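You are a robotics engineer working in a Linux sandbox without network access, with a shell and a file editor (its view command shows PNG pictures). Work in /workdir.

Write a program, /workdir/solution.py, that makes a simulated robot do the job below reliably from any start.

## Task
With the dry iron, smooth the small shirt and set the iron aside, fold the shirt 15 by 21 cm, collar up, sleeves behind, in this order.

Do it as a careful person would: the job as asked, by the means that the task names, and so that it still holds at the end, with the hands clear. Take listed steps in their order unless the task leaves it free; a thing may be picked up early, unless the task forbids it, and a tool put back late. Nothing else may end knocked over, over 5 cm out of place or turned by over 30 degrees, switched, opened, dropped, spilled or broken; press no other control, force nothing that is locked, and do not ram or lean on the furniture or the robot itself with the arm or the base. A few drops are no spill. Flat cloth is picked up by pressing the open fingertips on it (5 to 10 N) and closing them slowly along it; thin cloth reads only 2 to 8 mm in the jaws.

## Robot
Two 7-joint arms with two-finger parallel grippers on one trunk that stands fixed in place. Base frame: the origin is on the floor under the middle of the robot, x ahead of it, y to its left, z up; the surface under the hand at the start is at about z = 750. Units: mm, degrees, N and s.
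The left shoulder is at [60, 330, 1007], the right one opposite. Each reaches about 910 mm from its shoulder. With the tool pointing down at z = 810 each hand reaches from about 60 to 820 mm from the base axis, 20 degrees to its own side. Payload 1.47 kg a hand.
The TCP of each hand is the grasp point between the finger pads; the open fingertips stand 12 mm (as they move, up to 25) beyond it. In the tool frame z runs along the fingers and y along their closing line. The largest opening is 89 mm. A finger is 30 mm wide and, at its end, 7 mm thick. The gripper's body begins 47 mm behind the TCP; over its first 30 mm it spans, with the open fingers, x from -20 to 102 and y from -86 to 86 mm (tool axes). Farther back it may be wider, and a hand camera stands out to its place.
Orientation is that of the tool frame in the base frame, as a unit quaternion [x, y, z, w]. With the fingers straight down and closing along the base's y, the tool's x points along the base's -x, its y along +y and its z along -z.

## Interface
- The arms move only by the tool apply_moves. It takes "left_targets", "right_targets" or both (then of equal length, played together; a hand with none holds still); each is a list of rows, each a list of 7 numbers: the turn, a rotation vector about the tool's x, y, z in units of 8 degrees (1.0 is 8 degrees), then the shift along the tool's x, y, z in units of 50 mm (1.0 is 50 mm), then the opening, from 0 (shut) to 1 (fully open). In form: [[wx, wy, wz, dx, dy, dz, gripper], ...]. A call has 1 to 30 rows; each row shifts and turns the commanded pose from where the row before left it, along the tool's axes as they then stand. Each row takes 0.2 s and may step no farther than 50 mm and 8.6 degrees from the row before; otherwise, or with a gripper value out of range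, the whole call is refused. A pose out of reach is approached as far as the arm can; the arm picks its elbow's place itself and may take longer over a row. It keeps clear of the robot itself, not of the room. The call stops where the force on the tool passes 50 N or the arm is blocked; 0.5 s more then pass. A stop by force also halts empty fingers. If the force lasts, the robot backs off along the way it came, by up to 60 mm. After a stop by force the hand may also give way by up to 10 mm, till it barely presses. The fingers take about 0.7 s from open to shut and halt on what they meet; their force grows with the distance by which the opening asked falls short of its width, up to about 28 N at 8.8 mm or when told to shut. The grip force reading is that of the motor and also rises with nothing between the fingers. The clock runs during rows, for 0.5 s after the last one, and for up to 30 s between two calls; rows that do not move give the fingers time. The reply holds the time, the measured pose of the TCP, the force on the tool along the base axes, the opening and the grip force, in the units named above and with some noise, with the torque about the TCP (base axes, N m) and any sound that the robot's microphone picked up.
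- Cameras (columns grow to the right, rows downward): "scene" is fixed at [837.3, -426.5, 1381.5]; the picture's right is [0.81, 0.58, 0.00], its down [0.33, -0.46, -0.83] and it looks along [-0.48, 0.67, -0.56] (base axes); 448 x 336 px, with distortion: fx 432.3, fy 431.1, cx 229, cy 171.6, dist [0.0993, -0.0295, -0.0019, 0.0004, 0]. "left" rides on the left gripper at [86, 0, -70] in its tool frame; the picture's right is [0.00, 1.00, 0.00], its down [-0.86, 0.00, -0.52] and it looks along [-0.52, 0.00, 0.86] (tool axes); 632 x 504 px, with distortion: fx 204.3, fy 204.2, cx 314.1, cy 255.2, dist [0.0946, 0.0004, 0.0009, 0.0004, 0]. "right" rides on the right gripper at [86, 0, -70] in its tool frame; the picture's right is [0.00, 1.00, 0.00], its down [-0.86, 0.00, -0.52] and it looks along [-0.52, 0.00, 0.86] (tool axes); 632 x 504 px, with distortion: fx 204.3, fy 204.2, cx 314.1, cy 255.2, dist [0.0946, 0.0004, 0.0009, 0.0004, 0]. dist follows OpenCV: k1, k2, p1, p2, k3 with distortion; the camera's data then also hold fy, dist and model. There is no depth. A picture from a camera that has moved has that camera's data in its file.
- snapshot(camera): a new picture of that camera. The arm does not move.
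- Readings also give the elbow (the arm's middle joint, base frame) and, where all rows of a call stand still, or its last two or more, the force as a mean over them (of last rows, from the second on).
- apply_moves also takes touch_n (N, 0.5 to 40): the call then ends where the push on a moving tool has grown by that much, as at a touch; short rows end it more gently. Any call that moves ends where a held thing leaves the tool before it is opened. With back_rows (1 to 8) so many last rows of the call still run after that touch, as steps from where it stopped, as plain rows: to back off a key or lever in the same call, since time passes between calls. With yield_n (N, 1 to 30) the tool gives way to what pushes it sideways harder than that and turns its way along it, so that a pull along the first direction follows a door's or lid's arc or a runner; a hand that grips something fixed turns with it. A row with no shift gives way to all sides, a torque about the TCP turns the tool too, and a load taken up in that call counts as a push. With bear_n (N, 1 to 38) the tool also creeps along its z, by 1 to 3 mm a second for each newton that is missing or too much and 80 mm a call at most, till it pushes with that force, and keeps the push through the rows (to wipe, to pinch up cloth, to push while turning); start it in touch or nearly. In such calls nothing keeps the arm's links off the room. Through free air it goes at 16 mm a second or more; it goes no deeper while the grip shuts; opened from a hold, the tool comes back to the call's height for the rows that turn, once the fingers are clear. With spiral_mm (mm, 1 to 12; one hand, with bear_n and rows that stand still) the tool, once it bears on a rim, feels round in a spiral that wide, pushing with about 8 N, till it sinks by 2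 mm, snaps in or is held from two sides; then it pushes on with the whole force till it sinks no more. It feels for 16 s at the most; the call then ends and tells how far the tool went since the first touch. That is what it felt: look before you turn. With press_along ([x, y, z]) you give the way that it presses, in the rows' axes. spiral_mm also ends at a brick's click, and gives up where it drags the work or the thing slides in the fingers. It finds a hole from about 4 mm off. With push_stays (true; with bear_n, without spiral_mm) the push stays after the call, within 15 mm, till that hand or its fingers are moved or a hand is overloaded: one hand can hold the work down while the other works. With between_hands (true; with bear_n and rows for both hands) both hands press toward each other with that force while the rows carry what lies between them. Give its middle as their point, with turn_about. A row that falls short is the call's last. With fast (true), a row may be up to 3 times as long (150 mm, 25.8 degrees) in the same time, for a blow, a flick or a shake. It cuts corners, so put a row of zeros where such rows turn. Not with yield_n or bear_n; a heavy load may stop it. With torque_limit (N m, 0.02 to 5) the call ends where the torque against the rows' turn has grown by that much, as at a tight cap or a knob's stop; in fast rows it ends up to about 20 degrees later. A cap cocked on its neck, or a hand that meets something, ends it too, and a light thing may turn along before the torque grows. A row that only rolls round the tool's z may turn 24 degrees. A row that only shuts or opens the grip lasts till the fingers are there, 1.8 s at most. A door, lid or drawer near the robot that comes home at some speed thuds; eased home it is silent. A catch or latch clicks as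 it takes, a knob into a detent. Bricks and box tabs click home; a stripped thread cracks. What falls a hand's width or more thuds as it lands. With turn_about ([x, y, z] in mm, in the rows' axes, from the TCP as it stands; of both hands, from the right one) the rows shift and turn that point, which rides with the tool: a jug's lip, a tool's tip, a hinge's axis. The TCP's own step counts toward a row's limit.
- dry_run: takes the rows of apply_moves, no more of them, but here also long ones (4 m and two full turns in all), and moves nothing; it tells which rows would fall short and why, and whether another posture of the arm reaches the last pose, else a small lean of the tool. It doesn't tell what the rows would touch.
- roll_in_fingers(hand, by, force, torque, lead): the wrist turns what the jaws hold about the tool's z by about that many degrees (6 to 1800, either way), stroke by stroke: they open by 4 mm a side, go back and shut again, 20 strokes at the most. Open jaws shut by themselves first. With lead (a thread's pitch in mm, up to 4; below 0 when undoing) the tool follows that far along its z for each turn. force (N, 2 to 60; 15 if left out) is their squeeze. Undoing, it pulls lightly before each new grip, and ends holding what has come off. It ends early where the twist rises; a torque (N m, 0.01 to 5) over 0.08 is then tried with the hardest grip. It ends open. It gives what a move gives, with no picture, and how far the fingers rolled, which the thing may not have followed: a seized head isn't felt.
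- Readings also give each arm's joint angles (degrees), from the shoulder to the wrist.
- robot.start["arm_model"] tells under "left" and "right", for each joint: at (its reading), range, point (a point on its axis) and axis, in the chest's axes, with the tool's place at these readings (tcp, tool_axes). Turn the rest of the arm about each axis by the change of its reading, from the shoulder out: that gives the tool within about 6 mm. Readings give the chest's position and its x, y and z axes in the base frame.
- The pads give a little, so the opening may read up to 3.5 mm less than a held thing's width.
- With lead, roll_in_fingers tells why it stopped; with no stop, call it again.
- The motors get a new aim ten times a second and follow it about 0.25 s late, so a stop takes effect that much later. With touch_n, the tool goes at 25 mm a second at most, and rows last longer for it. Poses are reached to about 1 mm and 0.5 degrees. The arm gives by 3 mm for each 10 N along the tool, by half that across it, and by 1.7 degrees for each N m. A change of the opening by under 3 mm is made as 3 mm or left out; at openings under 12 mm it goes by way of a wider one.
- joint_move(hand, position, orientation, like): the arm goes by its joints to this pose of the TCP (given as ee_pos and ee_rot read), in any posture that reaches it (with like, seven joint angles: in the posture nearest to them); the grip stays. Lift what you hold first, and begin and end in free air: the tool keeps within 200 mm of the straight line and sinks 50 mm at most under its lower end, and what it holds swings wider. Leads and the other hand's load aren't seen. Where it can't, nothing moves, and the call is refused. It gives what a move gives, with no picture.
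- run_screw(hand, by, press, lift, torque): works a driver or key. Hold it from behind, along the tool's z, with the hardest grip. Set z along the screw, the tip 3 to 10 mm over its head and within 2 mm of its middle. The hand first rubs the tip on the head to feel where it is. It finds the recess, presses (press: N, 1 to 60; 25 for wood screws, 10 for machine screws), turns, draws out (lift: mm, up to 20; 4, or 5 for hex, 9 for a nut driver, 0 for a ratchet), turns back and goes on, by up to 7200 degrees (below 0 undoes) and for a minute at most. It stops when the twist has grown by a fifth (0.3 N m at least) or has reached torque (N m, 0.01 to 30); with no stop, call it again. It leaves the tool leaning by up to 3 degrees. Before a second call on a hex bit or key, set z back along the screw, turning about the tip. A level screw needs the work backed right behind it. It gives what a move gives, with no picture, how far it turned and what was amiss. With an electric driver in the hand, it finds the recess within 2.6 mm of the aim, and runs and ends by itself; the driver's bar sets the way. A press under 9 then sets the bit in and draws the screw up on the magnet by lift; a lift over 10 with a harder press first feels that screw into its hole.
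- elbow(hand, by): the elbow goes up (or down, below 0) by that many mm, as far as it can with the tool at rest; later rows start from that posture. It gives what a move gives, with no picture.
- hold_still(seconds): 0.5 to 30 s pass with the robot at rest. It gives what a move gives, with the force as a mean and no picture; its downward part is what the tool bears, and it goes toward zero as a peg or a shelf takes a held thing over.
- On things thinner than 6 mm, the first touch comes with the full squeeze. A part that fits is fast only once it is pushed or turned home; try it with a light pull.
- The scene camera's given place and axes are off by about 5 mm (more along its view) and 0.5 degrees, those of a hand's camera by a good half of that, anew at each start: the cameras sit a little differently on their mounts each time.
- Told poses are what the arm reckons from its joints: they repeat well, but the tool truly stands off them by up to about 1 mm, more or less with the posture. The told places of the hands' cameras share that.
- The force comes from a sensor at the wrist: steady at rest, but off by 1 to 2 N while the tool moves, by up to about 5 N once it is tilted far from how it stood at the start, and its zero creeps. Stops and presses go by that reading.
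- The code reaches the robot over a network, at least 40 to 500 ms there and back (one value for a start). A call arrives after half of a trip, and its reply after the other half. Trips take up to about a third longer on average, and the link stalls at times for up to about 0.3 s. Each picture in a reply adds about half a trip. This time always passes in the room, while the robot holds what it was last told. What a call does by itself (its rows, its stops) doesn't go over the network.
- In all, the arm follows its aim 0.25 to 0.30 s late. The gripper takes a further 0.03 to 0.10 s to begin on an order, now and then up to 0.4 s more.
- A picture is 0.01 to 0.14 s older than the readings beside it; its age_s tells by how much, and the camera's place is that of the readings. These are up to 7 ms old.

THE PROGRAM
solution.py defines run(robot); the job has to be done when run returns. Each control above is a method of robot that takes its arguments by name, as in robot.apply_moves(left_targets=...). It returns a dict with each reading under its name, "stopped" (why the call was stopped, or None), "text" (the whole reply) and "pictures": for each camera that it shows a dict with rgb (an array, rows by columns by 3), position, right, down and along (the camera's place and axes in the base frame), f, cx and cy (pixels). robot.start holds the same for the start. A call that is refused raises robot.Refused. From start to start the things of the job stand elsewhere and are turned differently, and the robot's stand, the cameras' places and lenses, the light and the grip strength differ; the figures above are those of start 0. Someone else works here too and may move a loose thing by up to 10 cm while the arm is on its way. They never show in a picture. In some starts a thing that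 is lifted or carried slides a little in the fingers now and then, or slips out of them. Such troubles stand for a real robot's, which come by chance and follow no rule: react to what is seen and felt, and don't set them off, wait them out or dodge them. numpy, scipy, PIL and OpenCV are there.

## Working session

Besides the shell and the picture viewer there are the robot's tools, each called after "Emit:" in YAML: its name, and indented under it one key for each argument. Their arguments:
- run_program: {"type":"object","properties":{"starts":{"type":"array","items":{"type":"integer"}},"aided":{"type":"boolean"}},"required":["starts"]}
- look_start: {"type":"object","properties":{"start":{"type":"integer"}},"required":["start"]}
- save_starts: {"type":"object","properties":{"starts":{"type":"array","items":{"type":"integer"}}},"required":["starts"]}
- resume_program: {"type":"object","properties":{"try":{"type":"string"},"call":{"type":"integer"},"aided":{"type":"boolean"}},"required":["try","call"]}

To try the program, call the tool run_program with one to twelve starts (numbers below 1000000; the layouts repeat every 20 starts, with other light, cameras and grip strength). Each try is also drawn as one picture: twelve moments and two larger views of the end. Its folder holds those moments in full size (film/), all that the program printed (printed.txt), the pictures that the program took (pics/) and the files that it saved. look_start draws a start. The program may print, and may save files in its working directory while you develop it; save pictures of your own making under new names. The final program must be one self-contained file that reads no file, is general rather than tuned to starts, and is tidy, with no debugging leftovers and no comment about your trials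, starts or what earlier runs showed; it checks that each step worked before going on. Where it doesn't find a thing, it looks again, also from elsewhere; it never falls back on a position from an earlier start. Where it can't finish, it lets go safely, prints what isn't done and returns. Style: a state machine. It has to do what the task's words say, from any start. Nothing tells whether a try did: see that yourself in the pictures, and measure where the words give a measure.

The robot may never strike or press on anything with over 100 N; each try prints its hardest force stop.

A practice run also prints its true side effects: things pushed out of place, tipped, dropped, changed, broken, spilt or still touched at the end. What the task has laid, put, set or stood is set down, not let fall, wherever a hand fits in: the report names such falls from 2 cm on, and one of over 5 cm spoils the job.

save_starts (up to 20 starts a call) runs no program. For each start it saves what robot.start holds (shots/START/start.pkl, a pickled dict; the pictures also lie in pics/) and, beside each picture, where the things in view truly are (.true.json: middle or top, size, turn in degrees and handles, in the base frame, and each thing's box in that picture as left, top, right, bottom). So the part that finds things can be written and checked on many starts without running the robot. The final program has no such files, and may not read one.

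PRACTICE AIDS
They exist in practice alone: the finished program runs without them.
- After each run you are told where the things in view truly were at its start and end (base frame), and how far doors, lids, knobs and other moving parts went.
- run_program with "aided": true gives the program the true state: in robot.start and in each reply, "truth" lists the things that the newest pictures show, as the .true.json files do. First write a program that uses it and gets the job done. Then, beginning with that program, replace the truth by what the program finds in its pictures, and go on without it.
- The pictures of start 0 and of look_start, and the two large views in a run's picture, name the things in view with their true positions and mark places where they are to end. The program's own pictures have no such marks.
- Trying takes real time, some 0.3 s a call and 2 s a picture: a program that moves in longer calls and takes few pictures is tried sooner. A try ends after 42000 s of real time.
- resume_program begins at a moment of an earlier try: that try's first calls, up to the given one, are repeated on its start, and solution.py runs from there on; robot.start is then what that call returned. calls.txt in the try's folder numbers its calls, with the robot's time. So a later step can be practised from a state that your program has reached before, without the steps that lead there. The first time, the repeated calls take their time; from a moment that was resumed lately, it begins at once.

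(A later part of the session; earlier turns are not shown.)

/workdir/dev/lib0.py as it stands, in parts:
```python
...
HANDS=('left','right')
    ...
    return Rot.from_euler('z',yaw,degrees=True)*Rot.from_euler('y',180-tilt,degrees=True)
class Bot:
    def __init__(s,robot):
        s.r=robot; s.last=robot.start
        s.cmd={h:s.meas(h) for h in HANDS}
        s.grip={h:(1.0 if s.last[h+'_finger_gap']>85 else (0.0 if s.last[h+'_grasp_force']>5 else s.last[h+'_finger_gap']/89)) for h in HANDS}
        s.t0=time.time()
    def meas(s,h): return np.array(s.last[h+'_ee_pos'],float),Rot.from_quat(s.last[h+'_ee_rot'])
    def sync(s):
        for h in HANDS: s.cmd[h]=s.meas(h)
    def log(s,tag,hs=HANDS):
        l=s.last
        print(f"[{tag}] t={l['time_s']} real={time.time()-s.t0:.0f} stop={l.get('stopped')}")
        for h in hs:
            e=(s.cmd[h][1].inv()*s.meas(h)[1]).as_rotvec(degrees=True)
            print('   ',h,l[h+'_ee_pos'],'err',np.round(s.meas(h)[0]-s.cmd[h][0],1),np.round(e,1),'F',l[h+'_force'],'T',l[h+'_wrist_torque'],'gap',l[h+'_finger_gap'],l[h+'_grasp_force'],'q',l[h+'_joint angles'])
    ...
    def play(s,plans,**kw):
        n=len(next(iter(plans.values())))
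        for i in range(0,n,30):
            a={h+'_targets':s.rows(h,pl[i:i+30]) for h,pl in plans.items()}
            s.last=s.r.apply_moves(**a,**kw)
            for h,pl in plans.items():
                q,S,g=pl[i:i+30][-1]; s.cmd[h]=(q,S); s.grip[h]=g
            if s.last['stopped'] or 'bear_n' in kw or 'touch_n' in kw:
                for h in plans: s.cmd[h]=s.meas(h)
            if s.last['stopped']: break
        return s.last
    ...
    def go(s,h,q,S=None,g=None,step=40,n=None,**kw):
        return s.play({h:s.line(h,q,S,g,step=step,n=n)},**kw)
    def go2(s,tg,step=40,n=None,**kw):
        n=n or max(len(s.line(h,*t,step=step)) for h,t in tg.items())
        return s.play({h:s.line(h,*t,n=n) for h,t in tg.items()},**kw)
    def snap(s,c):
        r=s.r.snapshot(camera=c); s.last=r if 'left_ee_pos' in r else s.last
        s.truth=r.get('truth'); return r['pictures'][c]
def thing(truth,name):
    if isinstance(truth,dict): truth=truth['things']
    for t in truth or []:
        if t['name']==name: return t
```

```bash
cd /workdir; ls runs/003_start0 runs/003_start0/*/ | head -120 | tr '\n' ' '; head -c 9000 runs/003_start0/printed.txt; cat runs/003_start0/calls.txt | cut -c1-200
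```

```text
runs/003_start0: calls.txt film film.png pics printed.txt solution.py  runs/003_start0/film/: 00_0s.png 01_6s.png 02_6s.png 03_12s.png 04_14s.png 05_18s.png 06_18s.png 07_24s.png 08_25s.png 09_31s.png 10_31s.png 11_36s.png  runs/003_start0/pics/: 000_left.json 000_left.png 000_right.json 000_right.png 000_scene.json 000_scene.png 002_left.json 002_left.png 003_right.json 003_right.png 006_left.json 006_left.png 008_left.json 008_left.png 013_left.json 013_left.png 014_scene.json 014_scene.png 016_scene.json 016_scene.png 021_scene.json 021_scene.png 028_right.json 028_right.png dict_keys(['stopped', 'text', 'time_s', 'left_ee_pos', 'left_ee_rot', 'left_force', 'left_wrist_torque', 'left_finger_gap', 'left_grasp_force', 'left_joint angles', 'left_elbow', 'right_ee_pos', 'right_ee_rot', 'right_force', 'right_wrist_torque', 'right_finger_gap', 'right_grasp_force', 'right_joint angles', 'right_elbow', 'chest position', 'chest axes', 'truth', 'pictures', 'arm_model'])
['Refused', 'start']
time_s: 2.6
left_ee_pos: [614.9, 375.8, 1041.4]
left_ee_rot: [0.001, 0.981, 0.001, -0.193]
left_force: [-0.1, 0.3, 0.5]
left_wrist_torque: [-0.02, -0.04, 0.01]
left_finger_gap: 88.8
left_grasp_force: 0.1
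left_joint angles: [-3.9, 52.8, 0.1, 23.6, -2.0, 125.8, 175.2]
left_elbow: [324.2, 348.0, 1143.0]
left hand out of reach, approached as far as the arm can: row 6 (row 6: joint 7 at its end (1 is at the shoulder); short by 36.0 mm and 4.0 degrees)
right_ee_pos: [545.6, -28.2, 1022.5]
right_ee_rot: [0.001, 0.977, -0.001, -0.214]
right_force: [-0.1, 0.0, -0.7]
right_wrist_torque: [-0.01, 0.03, 0.0]
right_finger_gap: 88.8
right_grasp_force: 0.1
right_joint angles: [25.1, 56.9, 6.1, 20.6, 8.0, 124.1, -147.2]
right_elbow: [306.2, -209.0, 1123.0]
right hand out of reach, approached as far as the arm can: row 6 (row 6: the arm is stretched; short by 8.0 mm and 2.0 degrees)
left joints allow a turn about the tool's z of: [360.0, 0.0]
right joints allow a turn about the tool's z of: [330.0, -30.0]
chest position: [-0.1, 0.0, 1007.0]
chest axes: [[1.0, 0.0, 0.0001], [0.0, 1.0, 0.0], [-0.0001, 0.0, 1.0]]
dict_keys(['stopped', 'text', 'time_s', 'left_ee_pos', 'left_ee_rot', 'left_force', 'left_wrist_torque', 'left_finger_gap', 'left_grasp_force', 'left_joint angles', 'left_elbow', 'left hand out of reach, approached as far as the arm can', 'right_ee_pos', 'right_ee_rot', 'right_force', 'right_wrist_torque', 'right_finger_gap', 'right_grasp_force', 'right_joint angles', 'right_elbow', 'right hand out of reach, approached as far as the arm can', "left joints allow a turn about the tool's z of", "right joints allow a turn about the tool's z of", 'chest position', 'chest axes', 'truth', 'pictures']) dict_keys([])
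[over] t=2.6 real=13 stop=None
    left [614.9, 375.8, 1041.4] err [-69.1  23.8  10.4] [-0.1 -8.7  0.1] F [-0.1, 0.3, 0.5] T [-0.02, -0.04, 0.01] gap 88.8 0.1 q [-3.9, 52.8, 0.1, 23.6, -2.0, 125.8, 175.2]
    right [545.6, -28.2, 1022.5] err [-22.4  -7.2  -7.5] [ 0.1 -6.3  0.1] F [-0.1, 0.0, -0.7] T [-0.01, 0.03, 0.0] gap 88.8 0.1 q [25.1, 56.9, 6.1, 20.6, 8.0, 124.1, -147.2]
[snap] t=2.6 real=18 stop=None
    left [614.9, 375.8, 1041.4] err [-69.1  23.8  10.4] [-0.1 -8.7  0.1] F [-0.1, 0.3, 0.5] T [-0.02, -0.04, 0.01] gap 88.8 0.1 q [-3.9, 52.8, 0.1, 23.6, -2.0, 125.8, 175.2]
    right [545.6, -28.2, 1022.5] err [-22.4  -7.2  -7.5] [ 0.1 -6.3  0.1] F [-0.1, 0.0, -0.7] T [-0.01, 0.03, 0.0] gap 88.8 0.1 q [25.1, 56.9, 6.1, 20.6, 8.0, 124.1, -147.2]
[above] t=6.2 real=31 stop=None
    left [537.0, 375.7, 948.9] err [-57.   23.7  -2.1] [-0.  -8.8 -0. ] F [-0.1, 0.2, -0.2] T [-0.02, -0.02, -0.01] gap 88.8 0.0 q [-2.1, -3.0, -3.6, 125.9, 0.9, 48.3, 173.7]
    right [381.5, -358.0, 973.2] err [-18.5  -8.  -26.8] [-0.  -6.  -0.1] F [-0.1, 0.7, -0.2] T [-0.1, -0.03, -0.02] gap 88.8 0.0 q [13.9, -36.2, -16.8, 148.1, -11.1, 61.3, -175.4]
[at] t=8.2 real=48 stop=None
    left [559.4, 374.9, 857.8] err [-42.6  22.9  -0.2] [ 0.3 -8.3 -0.1] F [0.6, -0.4, 1.2] T [-0.07, 0.06, 0.01] gap 62.8 1.2 q [-2.1, 9.4, -3.4, 127.3, 2.8, 35.1, 172.5]
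    right [381.8, -357.6, 973.7] err [-18.2  -7.6 -26.3] [ 0.1 -5.8 -0. ] F [0.3, 0.0, 0.1] T [-0.01, 0.03, -0.01] gap 88.8 0.1 q [13.8, -36.1, -16.5, 148.0, -11.1, 61.4, -175.3]
[shut] t=10.2 real=76 stop=None
    left [561.8, 373.7, 864.1] err [-40.2  21.7   6.1] [ 0.1 -8.8 -0.1] F [1.1, -2.3, 8.0] T [-0.14, 0.13, -0.09] gap 51.2 26.8 q [-1.9, 8.8, -3.4, 127.1, 2.4, 35.2, 173.0]
    right [381.6, -357.8, 973.7] err [-18.4  -7.8 -26.3] [ 0.1 -5.8 -0. ] F [0.4, 0.1, 0.3] T [-0.02, 0.06, -0.01] gap 88.8 0.0 q [13.8, -36.1, -16.5, 148.0, -11.1, 61.4, -175.3]
time_s: 10.2
left_ee_pos: [561.8, 373.7, 864.1]
left_ee_rot: [-0.001, 0.997, -0.001, 0.077]
left_force: [1.1, -2.3, 8.0]
left_mean force: [0.61, -2.1, 6.01]
left_wrist_torque: [-0.14, 0.13, -0.09]
left_finger_gap: 51.2
left_grasp_force: 26.8
left_joint angles: [-1.9, 8.8, -3.4, 127.1, 2.4, 35.2, 173.0]
left_elbow: [157.0, 336.0, 1288.2]
right_ee_pos: [381.6, -357.8, 973.7]
right_ee_rot: [0.0, 0.999, -0.001, 0.051]
right_force: [0.4, 0.1, 0.3]
right_mean force: [0.12, -0.1, 0.32]
right_wrist_torque: [-0.02, 0.06, -0.01]
right_finger_gap: 88.8
right_grasp_force: 0.0
right_joint angles: [13.8, -36.1, -16.5, 148.0, -11.1, 61.4, -175.3]
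right_elbow: [-63.8, -375.9, 1272.8]
left joints allow a turn about the tool's z of: [360.0, 0.0]
chest position: [-0.2, -0.1, 1007.0]
chest axes: [[1.0, 0.0, 0.0001], [0.0, 1.0, 0.0002], [-0.0001, -0.0002, 1.0]]
[lift] t=11.7 real=96 stop=stopped in row 4 (left hand): the held thing left the tool; the commanded pose is now the measured one
    left [553.2, 376.7, 897.6] err [0. 0. 0.] [0. 0. 0.] F [0.2, 0.2, -0.1] T [-0.01, 0.04, -0.01] gap 0.0 21.9 q [-1.8, 4.2, -3.9, 126.6, 1.9, 40.7, 173.3]
    right [381.7, -357.6, 973.8] err [-18.3  -7.6 -26.2] [ 0.1 -5.8 -0. ] F [0.2, 0.1, 0.0] T [-0.01, 0.03, 0.0] gap 88.8 0.1 q [13.8, -36.1, -16.5, 148.0, -11.1, 61.4, -175.3]
[still] t=13.4 real=125 stop=None
    left [553.2, 376.6, 897.7] err [ 0.  -0.1  0.1] [0.1 0.  0.1] F [0.1, 0.4, -0.3] T [-0.06, 0.01, -0.01] gap 0.0 22.8 q [-1.9, 4.1, -3.9, 126.6, 1.9, 40.7, 173.1]
    right [381.7, -357.7, 973.7] err [-18.3  -7.7 -26.3] [ 0.1 -5.8 -0. ] F [0.2, 0.0, 0.2] T [-0.01, 0.02, -0.01] gap 88.8 0.0 q [13.8, -36.1, -16.5, 148.0, -11.1, 61.4, -175.3]
{'name': 'dry iron', 'centre': [613.0, 368.0, 816.0], 'size': [230.0, 115.0, 113.0], 'yaw': 1.0, 'tilt': 0, 'foot_top_z': [759.0, 872.0], 'handles': [[589.0, 369.0, 861.0]]}
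[over shirt] t=17.8 real=158 stop=None
    left [437.7, 38.0, 897.9] err [-0.3 -1.   0.3] [-0.1 -0.2  0.1] F [0.1, 0.2, -0.6] T [-0.03, 0.01, -0.01] gap 0.0 23.3 q [119.1, 66.3, -99.0, 123.2, 66.1, 75.5, 175.3]
    right [381.8, -357.6, 973.7] err [-18.2  -7.6 -26.3] [ 0.1 -5.8 -0. ] F [0.0, 0.0, 0.4] T [-0.01, 0.0, -0.01] gap 88.8 0.1 q [13.8, -36.1, -16.5, 147.9, -11.1, 61.4, -175.3]
{'name': 'dry iron', 'centre': [613.0, 368.0, 816.0], 'size': [230.0, 115.0, 113.0], 'yaw': 1.0, 'tilt': 0, 'foot_top_z': [760.0, 872.0], 'handles': [[589.0, 369.0, 861.0]]}
[touch] t=21.2 real=171 stop=None
    left [438.1, 38.5, 838.5] err [0. 0. 0.] [0. 0. 0.] F [0.4, 0.2, 0.0] T [-0.05, 0.06, -0.02] gap 0.0 22.9 q [117.8, 68.0, -91.0, 125.9, 72.5, 69.6, 173.6]
    right [381.7, -357.7, 973.7] err [-18.3  -7.7 -26.3] [ 0.1 -5.8 -0. ] F [0.2, -0.3, 0.4] T [0.04, 0.03, 0.0] gap 88.8 0.1 q [13.8, -36.1, -16.5, 148.0, -11.1, 61.4, -175.3]
time_s: 21.2
left_ee_pos: [438.1, 38.5, 838.5]
left_ee_rot: [-0.002, 0.997, -0.001, 0.075]
left_force: [0.4, 0.2, 0.0]
left_wrist_torque: [-0.05, 0.06, -0.02]
left_finger_gap: 0.0
left_grasp_force: 22.9
left_joint angles: [117.8, 68.0, -91.0, 125.9, 72.5, 69.6, 173.6]
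left_elbow: [-19.9, 65.0, 1117.2]
right_ee_pos: [381.7, -357.7, 973.7]
right_ee_rot: [0.0, 0.999, -0.001, 0.051]
right_force: [0.2, -0.3, 0.4]
right_wrist_torque: [0.04, 0.03, 0.0]
right_finger_gap: 88.8
right_grasp_force: 0.1
right_joint angles: [13.8, -36.1, -16.5, 148.0, -11.1, 61.4, -175.3]
right_elbow: [-63.9, -375.9, 1272.9]
left joints allow a turn about the tool's z of: [360.0, 0.0]
chest position: [-0.1, 0.0, 1007.0]
chest axes: [[1.0, 0.0, 0.0], [0.0, 1.0, 0.0], [0.0, 0.0, 1.0]]
[stroke] t=23.8 real=181 stop=None
    left [568.2, 38.0, 837.7] err [ 0.1 -0.5 -0.8] [0.  0.  0.1] F [-0.1, -0.3, -0.1] T [0.01, 0.0, 0.0] gap 0.0 23.2 q [90.8, 69.5, -83.7, 101.5, 72.2, 71.7, 171.9]
    right [381.6, -357.7, 973.7] err [-18.4  -7.7 -26.3] [ 0.1 -5.8 -0. ] F [0.1, -0.4, 0.3] T [0.04, 0.02, -0.01] gap 88.8 0.0 q [13.8, -36.1, -16.5, 148.0, -11.1, 61.4, -175.3]
[up] t=25.3 real=189 stop=None
    left [567.8, 38.8, 888.5] err [-0.3  0.3  0. ] [ 0.  -0.1  0. ] F [0.1, 0.0, -0.4] T [-0.01, 0.0, -0.02] gap 0.0 22.6 q [91.3, 66.6, -88.5, 99.6, 68.3, 76.3, 173.1]
    right [381.7, -357.7, 973.7] err [-18.3  -7.7 -26.3] [ 0.1 -5.8 -0. ] F [0.2, -0.1, 0.2] T [0.0, 0.03, -0.01] gap 88.8 0.0 q [13.8, -36.1, -16.5, 148.0, -11.1, 61.4, -175.3]
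{'name': 'dry iron', 'centre': [613.0, 368.0, 816.0], 'size': [230.0, 115.0, 113.0], 'yaw': 1.0, 'tilt': 0, 'foot_top_z': [760.0, 872.0], 'handles': [[589.0, 369.0, 861.0]]}
{'name': 'small shirt', 'centre': [498.0, -21.0, 752.0], 'corners': [[710.0, -121.0, 751.0], [651.0, 159.0, 751.0], [311.0, 83.0, 753.0], [476.0, -248.0, 755.0]], 'top_z': 777.0, 'own_corners': [[651.0, 159.0, 751.0], [699.0, -144.0, 751.0], [352.0, -177.0, 753.0], [311.0, 83.0, 753.0]], 'lies_open': 1.0, 'neck': [299.0, -52.0, 756.0]}
[over rest] t=28.5 real=201 stop=None
    left [601.5, 352.3, 900.5] err [-0.5  0.3 -0.5] [ 0.1  0.  -0. ] F [0.2, 1 2.6 s apply_moves
2 2.8 s snapshot
3 3.0 s snapshot
4 6.2 s apply_moves
5 6.4 s snapshot
6 8.2 s apply_moves
7 8.4 s snapshot
8 10.2 s apply_moves
9 11.7 s apply_moves
10 13.4 s hold_still
11 13.6 s snapshot
12 13.8 s snapshot
13 17.8 s apply_moves
14 18.0 s snapshot
15 21.2 s apply_moves
16 23.8 s apply_moves
17 25.3 s apply_moves
18 25.5 s snapshot
19 28.5 s apply_moves
20 30.0 s apply_moves
21 31.3 s apply_moves
22 32.6 s apply_moves
23 35.7 s apply_moves
24 35.8 s snapshot
```

View /workdir/runs/003_start0/film.png

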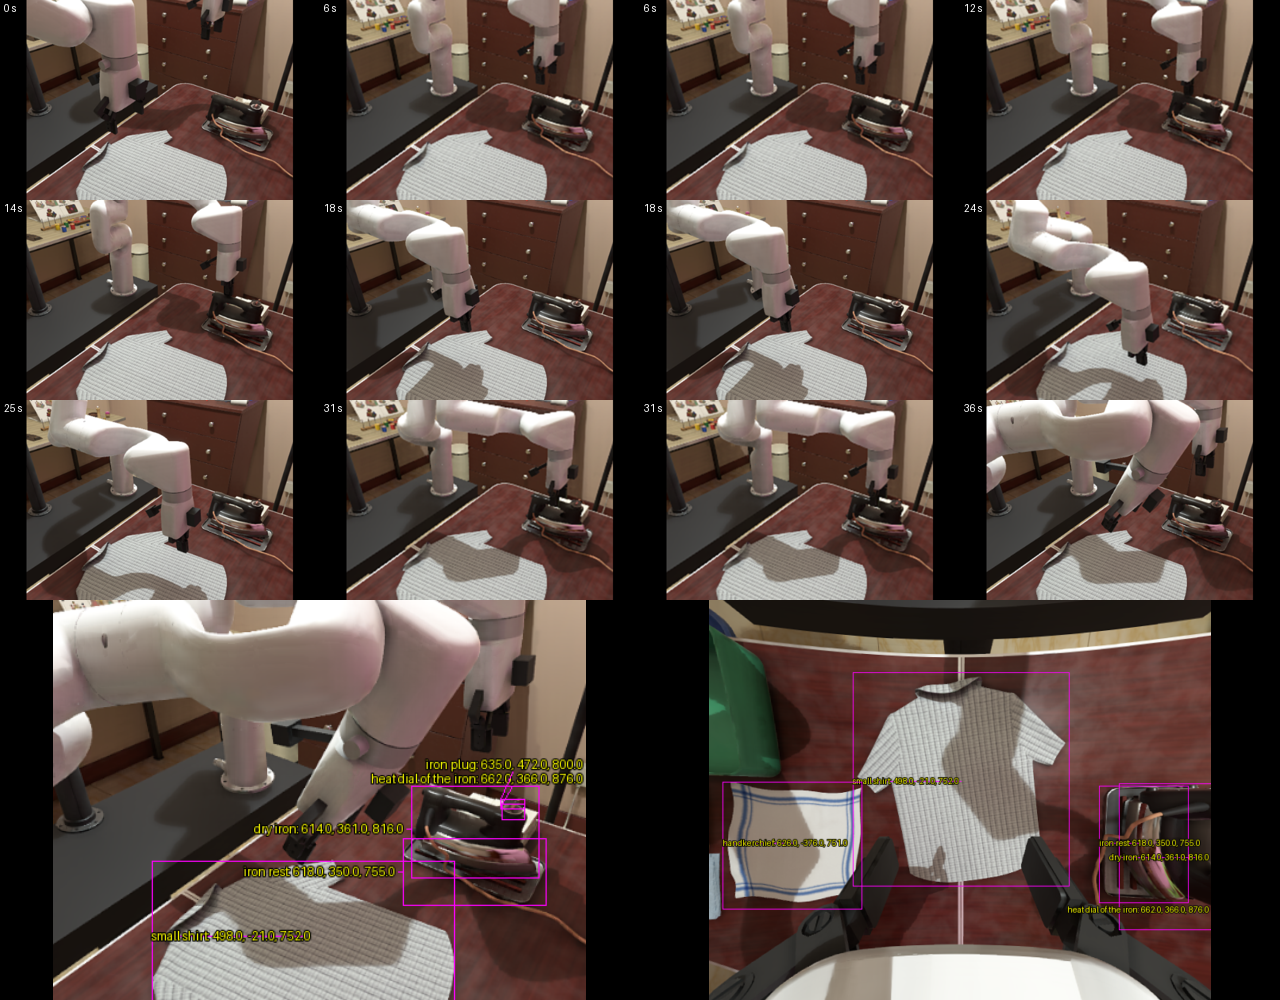

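```bash
cd /workdir; cat > tools/kin.py <<'E'
import pickle,numpy as np
from scipy.spatial.transform import Rotation as Rot
from scipy.optimize import least_squares
d=pickle.load(open('/workdir/shots/0/start.pkl','rb'))
AM=d['arm_model']; CH=np.array([0,0,1007.])
def fk(h,q,full=False):
    m=AM[h]; R=np.eye(3); t=np.zeros(3); pts=[]
    for a,p,q0,qi in zip(m['axis'],m['point'],m['at'],q):
        a=np.array(a)/np.linalg.norm(a); p=np.array(p)
        pts.append(R@p+t+CH)
        S=Rot.from_rotvec(a*np.radians(qi-q0)).as_matrix()
        t=t+R@(p-S@p); R=R@S
    P=R@np.array(m['tcp'])+t+CH; T=R@np.array(m['tool_axes']).T
    return (P,T,pts) if full else (P,T)
def ik(h,P,T,q0):
    rg=np.array(AM[h]['range'])
    def f(q):
        p,t=fk(h,q); return np.r_[p-P,Rot.from_matrix(t@T.T).as_rotvec()*300,0.003*(q-q0)]
    r=least_squares(f,q0,bounds=(rg[:,0],rg[:,1]))
    return r.x,np.linalg.norm(r.fun[:6])
def out(yaw=0,tilt=0): return (Rot.from_euler('z',yaw,degrees=True)*Rot.from_euler('y',-tilt,degrees=True)*Rot.from_euler('x',180,degrees=True))
if __name__=='__main__':
    np.set_printoptions(precision=1,suppress=True)
    for h in AM:
        P,T,pts=fk(h,np.zeros(7),True); print(h,P,T,np.array(pts))
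    for z in (762,856):
        for tilt in (0,10,20,30,40,50):
            lo,hi=600,950
            for _ in range(9):
                m=(lo+hi)/2
                q,e=ik('left',np.array([60+m,330,z]),out(0,tilt).as_matrix(),np.array([0,60,0,60,0,60,0.]))
                if e<0.5: lo=m;ql=q
                else: hi=m
            print(z,tilt,round(lo),ql)
    for P,y,t in (([600,350,856],0,30),([300,100,856],-45,30),([350,-100,856],-45,30),([300,-150,856],-30,30),([400,0,1000],0,31)):
        print(P,ik('left',np.array(P,float),out(y,t).as_matrix(),np.array([30,20,0,100,0,60,0.])))
E
python3 tools/kin.py
```

```text
left [ -41.1  329.9 1889.2] [[-1. -0.  0.]
 [ 0. -1.  0.]
 [ 0.  0.  1.]] [[  60.   330.  1007. ]
 [  60.   330.  1007. ]
 [  60.   330.  1300.1]
 [ 112.5  330.  1300. ]
 [  35.   330.  1642.5]
 [  35.   330.  1642.5]
 [ -41.1  330.  1739.4]]
right [ -41.1 -330.  1889.3] [[-1.  0. -0.]
 [-0. -1. -0.]
 [-0. -0.  1.]] [[  60.  -330.  1007. ]
 [  60.  -330.  1007. ]
 [  60.  -330.  1300. ]
 [ 112.5 -330.  1300. ]
 [  35.  -330.  1642.5]
 [  35.  -330.  1642.5]
 [ -41.1 -330.  1739.5]]
762 0 725 [ 0.  79.7 -0.2 23.   0.2 77.3 -0. ]
762 10 767 [ 0.  81.2 -0.1 22.9  0.2 65.8 -0. ]
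762 20 804 [ 0.  83.3 -0.2 23.   0.2 53.7 -0. ]
762 30 834 [ 0.  85.9 -0.1 23.   0.1 41.1 -0. ]
762 40 857 [-0.  87.9 -0.  25.1  0.  26.9 -0. ]
762 50 871 [ 0.  92.7 -0.  22.9  0.1 14.4 -0. ]
856 0 718 [ 0.  71.4 -0.2 22.9  0.2 85.7 -0. ]
856 10 762 [ 0.  72.8 -0.1 23.   0.2 74.2 -0. ]
856 20 802 [-0.  74.3 -0.  24.2  0.1 61.5 -0. ]
856 30 838 [ 0.  77.7 -0.1 22.9  0.1 49.4 -0. ]
856 40 866 [ 0.  80.8 -0.1 22.9  0.1 36.2 -0. ]
856 50 885 [ 0.  84.3 -0.1 22.9  0.1 22.7 -0. ]
[600, 350, 856] (array([  1.9,  11.1,  -2.1, 137.4,  15. ,   1.6, -14.9]), np.float64(0.0005359979598300067))
[300, 100, 856] (array([ 45.1, -29. ,  -2. , 178.8,  -0.1,   0.2,  -1.8]), np.float64(0.00035726672542490414))
[350, -100, 856] (array([ 57.7,   8.1,  -5.8, 139. , -41.7,   4.2,  48. ]), np.float64(0.0011526467745663913))
[300, -150, 856] (array([ 60.5,  11.7,   4.6, 129.6, -53.9,  21.9,  82.6]), np.float64(0.0007878688841118877))
[400, 0, 1000] (array([ 29.6, -13.8,  21.6, 133.2, -28. ,  43.1,  69.5]), np.float64(0.0003541916515817769))
```

```bash
cd /workdir; cat > tools/sheet.py <<'E'
import sys,cv2,numpy as np,os
# usage: sheet.py out cols scale files...
o,c,sc=sys.argv[1],int(sys.argv[2]),float(sys.argv[3]); ims=[]
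for f in sys.argv[4:]:
    im=cv2.imread(f); ims.append((f,im))
W=int(max(i.shape[1] for _,i in ims)*sc); H=int(max(i.shape[0] for _,i in ims)*sc)
T=[]
for f,im in ims:
    k=min(W/im.shape[1],H/im.shape[0]); im=cv2.resize(im,None,fx=k,fy=k,interpolation=cv2.INTER_AREA if k<1 else cv2.INTER_CUBIC)[:H,:W]
    t=np.zeros((H,W,3),np.uint8); t[:im.shape[0],:im.shape[1]]=im
    cv2.putText(t,f.split('/')[-3][-8:]+'/'+os.path.basename(f)[:-4] if f.count('/')>2 else f[-30:-4],(3,14),0,0.45,(0,255,255),1); T.append(t)
while len(T)%c: T.append(np.zeros((H,W,3),np.uint8))
cv2.imwrite(o,np.vstack([np.hstack(T[i:i+c]) for i in range(0,len(T),c)]),[1,88])
E
python3 tools/sheet.py out/s.jpg 2 1.2 runs/003_start0/pics/{002_left,003_right,006_left,028_right}.png
```

```text
(no output)
```

View /workdir/out/s.jpg

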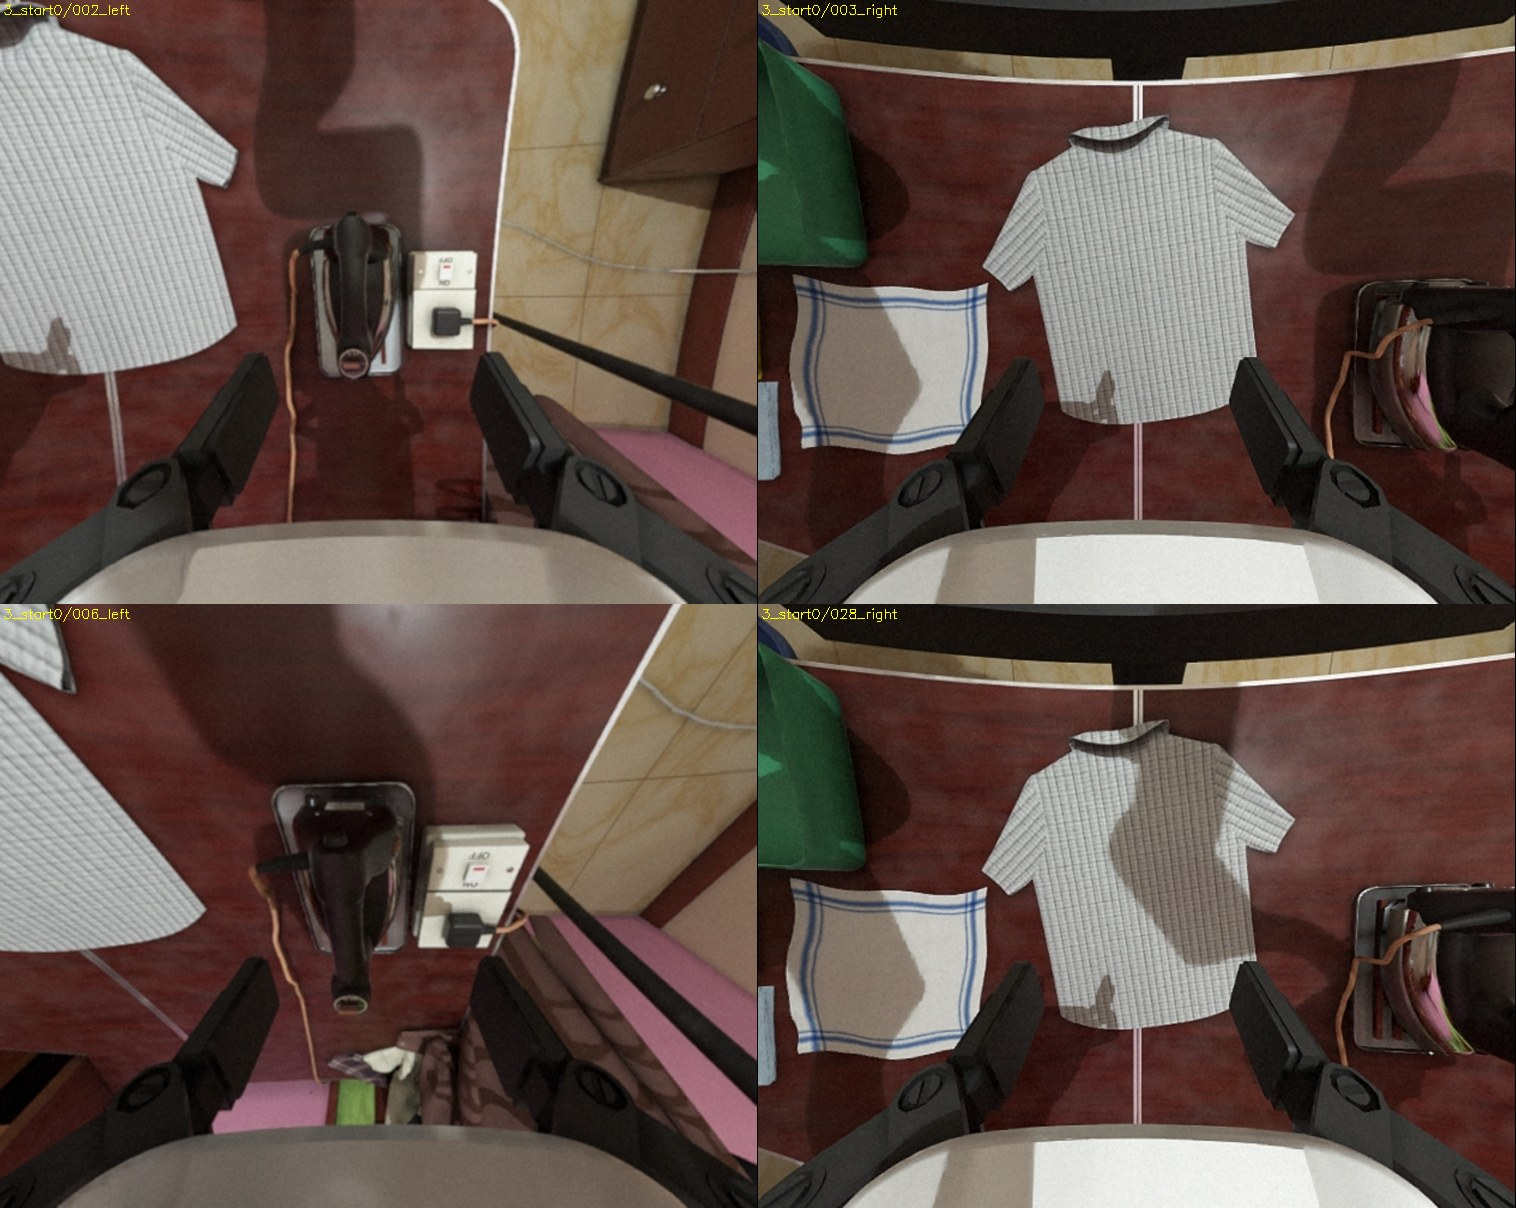

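```bash
cd /workdir; cat > tools/vis.py <<'E'
import json,cv2,numpy as np,pickle
def load(f):
    d=json.load(open(f[:-4]+'.json')); d={k:(np.array(v) if isinstance(v,list) else v) for k,v in d.items()}
    d['rgb']=cv2.imread(f)[:,:,::-1].copy(); return d
def project(c,P):
    D=np.asarray(P,float)-c['position']; z=D@c['along']; z=np.where(z>1,z,np.nan); x=D@c['right']/z; y=D@c['down']/z
    k1,k2,p1,p2,k3=c['dist']; r=x*x+y*y; g=1+k1*r+k2*r*r+k3*r**3
    return np.stack([c['cx']+c['f']*(x*g+2*p1*x*y+p2*(r+2*x*x)),c['cy']+c['fy']*(y*g+p1*(r+2*y*y)+2*p2*x*y)],-1)
def ortho(c,x0,x1,y0,y1,z=752,res=1.):
    """rows: x falling (far at top), cols: y falling (left at left)"""
    X,Y=np.meshgrid(np.arange(x1,x0,-res),np.arange(y1,y0,-res),indexing='ij')
    uv=np.nan_to_num(project(c,np.stack([X,Y,np.full_like(X,z)],-1)),nan=-9).astype(np.float32)
    return cv2.remap(c['rgb'],uv[...,0],uv[...,1],cv2.INTER_CUBIC)
def grid(im,x0,x1,y0,y1,res,step=50):
    im=im[:,:,::-1].copy()
    for x in range(int(np.ceil(x0/step))*step,int(x1),step):
        r=int(round((x1-x)/res)); cv2.putText(im,str(x),(0,r),0,0.4,(0,255,255),1)
        for y in range(int(np.ceil(y0/step))*step,int(y1),step):
            cv2.drawMarker(im,(int(round((y1-y)/res)),r),(0,200,0),cv2.MARKER_CROSS,5)
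    for y in range(int(np.ceil(y0/step))*step,int(y1),step): cv2.putText(im,str(y),(int((y1-y)/res),10),0,0.4,(0,255,255),1)
    return im
E
cat > tools/o1.py <<'E'
import sys; sys.path.insert(0,'tools'); from vis import *
c=load('runs/003_start0/pics/003_right.png'); B=(200.,850.,-550.,300.)
a=grid(ortho(c,*B),*B,1.)
c=load('runs/003_start0/pics/002_left.png'); B=(450.,775.,250.,550.)
b=grid(ortho(c,*B,z=758,res=.5),*B,.5)
B=(450.,775.,300.,410.)
d=grid(ortho(c,*B,z=868,res=.5),*B,.5)
cv2.imwrite('out/o.jpg',np.hstack([a,b,d]),[1,92])
# shirt outline in own frame
c=load('runs/003_start0/pics/003_right.png')
hem=np.array([675,7.5]); neck=np.array([299,-52.]); u=(neck-hem)/np.linalg.norm(neck-hem); v=np.array([-u[1],u[0]]); print(np.degrees(np.arctan2(u[1],u[0])))
U,V=np.meshgrid(np.arange(-60,430,.5),np.arange(-250,250,.5),indexing='ij')
P=hem+U[...,None]*u+V[...,None]*v; uv=project(c,np.dstack([P,np.full_like(U,753)])).astype(np.float32)
im=cv2.remap(c['rgb'],uv[...,0],uv[...,1],cv2.INTER_CUBIC)
m=(im[...,1]>110).astype(np.uint8); m=cv2.morphologyEx(m,cv2.MORPH_CLOSE,np.ones((9,9))); m=cv2.morphologyEx(m,cv2.MORPH_OPEN,np.ones((5,5)))
cs=max(cv2.findContours(m,0,1)[0],key=cv2.contourArea); ap=cv2.approxPolyDP(cs,3,True)[:,0]
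print([(p[1]/2-60,p[0]/2-250) for p in ap.tolist()])
E
python3 tools/o1.py
```

```text
-171.00781183601285
[(-60.0, 47.5), (-60.0, 36.0), (-40.5, 32.0), (-40.5, -46.0), (-36.0, -79.5), (-29.5, -103.5), (-10.5, -109.0), (34.5, -128.0), (39.5, -135.5), (38.5, -154.0), (208.5, -156.5), (209.0, -161.5), (199.0, -180.0), (195.0, -196.5), (213.0, -207.0), (232.5, -223.5), (235.5, -223.5), (347.0, -131.5), (371.0, -67.5), (381.0, -68.0), (381.5, -62.5), (376.5, -58.5), (374.0, -47.5), (360.5, -25.0), (355.5, -3.0), (357.5, 23.0), (374.0, 65.5), (371.5, 65.5), (350.5, 117.0), (349.0, 126.0), (335.0, 141.0), (261.5, 197.5), (235.0, 222.0), (232.0, 222.0), (209.5, 203.0), (194.5, 194.0), (202.0, 172.5), (210.5, 159.5), (210.0, 155.0), (13.0, 152.0), (8.0, 119.0), (2.5, 111.5), (6.0, 99.5), (21.0, 95.5), (33.5, 85.5), (42.0, 82.5), (46.0, 79.0), (46.0, 74.0), (49.0, 73.5), (49.0, 69.5), (34.5, 68.5), (32.5, 65.5), (18.0, 66.0), (6.5, 70.5), (4.5, 76.0), (-4.5, 77.0), (-7.0, 70.0), (-36.0, 69.0), (-40.0, 45.5)]
```

View /workdir/out/o.jpg

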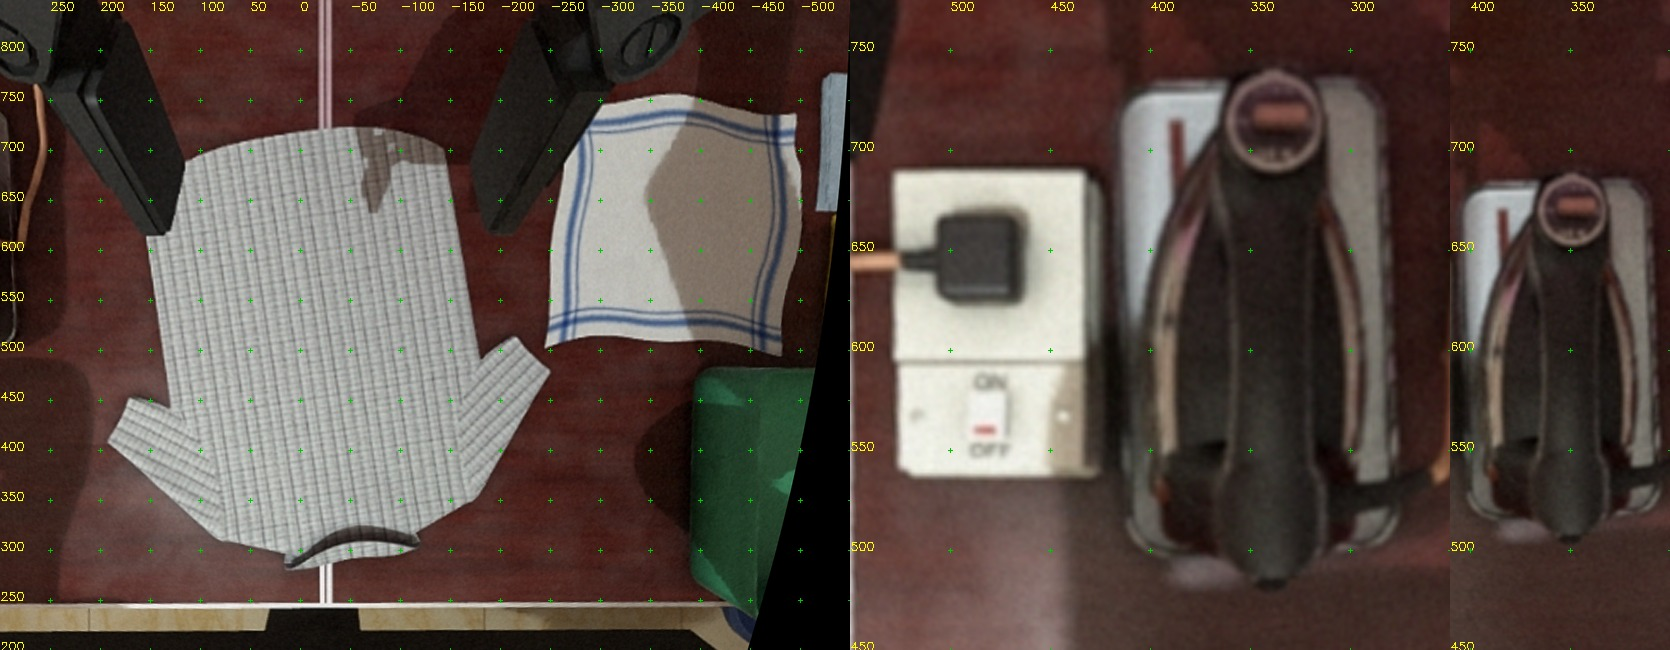

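```bash
cd /workdir; python3 - <<'E'
s=open('dev/lib0.py').read()
s=s.replace('''class Bot:''','''def out(yaw=0.,tilt=0.,roll=0.):
    return Rot.from_euler('z',yaw,degrees=True)*Rot.from_euler('y',-tilt,degrees=True)*Rot.from_euler('x',180,degrees=True)*Rot.from_euler('z',roll,degrees=True)
SH={'left':np.array([60.,330]),'right':np.array([60.,-330])}
def heading(h,p): d=np.array(p[:2])-SH[h]; return np.degrees(np.arctan2(d[1],d[0]))
class Bot:
    def jm(s,h,p,R):
        a=heading(h,p)*(-1 if h=='left' else 1)
        s.last=s.r.joint_move(hand=h,position=[float(v) for v in p],orientation=[float(v) for v in R.as_quat()],like=[a,10,0,100,0,60,0])
        s.cmd[h]=s.meas(h)''')
s=s.replace("""            if s.last['stopped'] or 'bear_n' in kw or 'touch_n' in kw:""","""            short=[l for l in s.last['text'].split('\\n') if 'out of reach' in l]
            if short: print('SHORT',short)
            if short or s.last['stopped'] or 'bear_n' in kw or 'touch_n' in kw:""")
s=s.replace("for h in hs:\n            e=","for h in hs:\n            e=")
s+='''
def frame(sh):
    oc=np.array(sh['own_corners'])[:,:2]; O=(oc[0]+oc[1])/2; u=np.array(sh['neck'][:2])-O; u/=np.linalg.norm(u)
    v=np.array([-u[1],u[0]]); v=v if v[1]>0 else -v
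    return O,u,v
'''
open('dev/lib0.py','w').write(s)
E
cat > dev/e2.py <<'E'
def iron_test(robot,b,tr):
    iron=thing(tr,'dry iron'); sh=thing(tr,'small shirt'); O,u,v=frame(sh)
    h=np.array(iron['handles'][0]); c=np.array(sh['centre']); L=('left',)
    b.jm('right',[330,-380,950],out(50,40)); b.log('jm')
    R=out(0,20)
    b.jm('left',h+[-30,0,120],R); b.log('jm',L); b.snap('left')
    b.go('left',h+[4,0,-2],R,g=0.6,step=25); b.log('at',L)
    b.go('left',b.cmd['left'][0],g=0.); b.log('shut',L)
    b.go('left',b.cmd['left'][0]+[0,0,40],step=10); b.log('lift',L)
    b.last=robot.hold_still(seconds=0.5); b.log('still',L)
    b.snap('left'); print(thing(b.truth,'dry iron'))
    b.go('left',[c[0]-60,c[1]+60,b.cmd['left'][0][2]-15],out(-20,20),step=35); b.log('over shirt',L)
    b.snap('scene'); print(thing(b.truth,'dry iron'))
    b.go('left',b.cmd['left'][0]-[0,0,50],step=5,touch_n=5); b.log('touch',L)
    dn=[float(x) for x in b.cmd['left'][1].inv().apply([0,0,-1])]
    b.go('left',b.cmd['left'][0],n=4,bear_n=3,press_along=dn); b.log('bear',L); print(b.last['text'])
    b.go('left',b.cmd['left'][0]+[100,0,0],step=15,bear_n=3,press_along=dn); b.log('stroke',L)
    b.snap('right');print(thing(b.truth,'dry iron'));print(thing(b.truth,'small shirt'))
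    b.go('left',b.cmd['left'][0]+[0,-150,0],step=15); b.log('stroke',L)
    b.snap('right');print(thing(b.truth,'dry iron'));print(thing(b.truth,'small shirt'))
    b.go('left',b.cmd['left'][0]+[-120,0,0],step=15); b.log('stroke',L)
    b.snap('scene');print(thing(b.truth,'dry iron'));print(thing(b.truth,'small shirt'))
    b.last=robot.hold_still(seconds=20); b.log('still',L)
    b.go('left',b.cmd['left'][0]+[0,0,50],step=15); b.log('up',L)
    b.go('left',h+[4,0,30],R,step=35); b.log('over rest',L); b.snap('scene'); print(thing(b.truth,'dry iron'))
    b.go('left',b.cmd['left'][0]-[0,0,50],step=5,touch_n=8); b.log('touch',L)
    b.go('left',b.cmd['left'][0],g=0.6); b.go('left',b.cmd['left'][0]+[-40,0,120]); b.log('off',L)
    b.go('right',[c[0]-170,c[1],980],out(0,31)); b.snap('right');print(thing(b.truth,'small shirt'))

def fold_test(robot,b,tr,style):
    sh=thing(tr,'small shirt'); O,u,v=frame(sh); c=np.array(sh['centre'])
    yaw=np.degrees(np.arctan2(-v[0],v[1]))
    def W(U,V,z): return np.r_[O+U*u+V*v,z]
    s=-1; op=style['op']; g=op/89
    G={'right':(28,154-10-op/2),'left':(232,212-10-op/2)}
    Rr={'right':out(yaw,0),'left':out(yaw,0)}
    if style.get('along'):
        G={'right':(40,138),'left':(232,190)}
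        Rr={'right':out(yaw+90,0),'left':out(yaw-90,20)}
    b.jm('right',W(G['right'][0],s*G['right'][1],900),Rr['right'])
    b.jm('left',W(G['left'][0],s*G['left'][1]+60,900),Rr['left']); b.log('jm')
    b.go2({h:(W(G[h][0],s*G[h][1],790),Rr[h],g) for h in HANDS}); b.log('low')
    for h in HANDS:
        b.go(h,b.cmd[h][0]-[0,0,35],step=5,touch_n=4); b.log('touch',(h,))
        dn=[float(x) for x in b.cmd[h][1].inv().apply([0,0,-1])]
        p,R=b.cmd[h]; n=style['n']
        sh_=-s*np.r_[v,0]*op/2*style.get('asym',0)
        b.play({h:[(p,R,g)]*2+[(p+sh_*k/n,R,g*(1-k/n)) for k in range(1,n+1)]+[(p+sh_,R,0)]*2},bear_n=7,press_along=dn); b.log('pinch',(h,))
        b.snap(h)
    P0={h:b.cmd[h][0] for h in HANDS}
    def at(h,th):
        d=s*((P0[h][:2]-O)@v)-75
        p=P0[h].copy(); p[:2]+=s*v*d*(np.cos(th)-1); p[2]+=max(0,d-8)*np.sin(th)+10*th/np.pi+4
        return (p,Rr[h],0)
    for a0,a1 in ((0,90),(90,180)):
        b.play({h:[at(h,t) for t in np.radians(np.linspace(a0,a1,9)[1:])] for h in HANDS}); b.log('arc')
        b.snap('scene'); print(thing(b.truth,'small shirt'))
    b.go2({h:(b.cmd[h][0],None,0.45) for h in HANDS},n=3)
    b.go2({h:(b.cmd[h][0]+[0,0,60],None,0.45) for h in HANDS},n=3); b.log('up'); b.snap('scene')
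    b.go2({'left':([400,300,950],out(0,0),1),'right':([c[0]-150,c[1],960],out(0,31),1)}); b.log('look')
    b.snap('right'); print(thing(b.truth,'small shirt'))

def run(robot):
    b=Bot(robot); tr=robot.start['truth']; c=thing(tr,'small shirt')['centre']
    k=(round(c[0]/50),round((c[1]-30)/50))
    if k==(10,-2): iron_test(robot,b,tr)
    elif k==(11,-2): fold_test(robot,b,tr,dict(op=30,n=6,asym=1))
    elif k==(9,-3): fold_test(robot,b,tr,dict(op=45,n=8,asym=0))
    else: fold_test(robot,b,tr,dict(op=36,n=7,along=1))
E
cat dev/lib0.py dev/e2.py > solution.py
```

```text
(no output)
```

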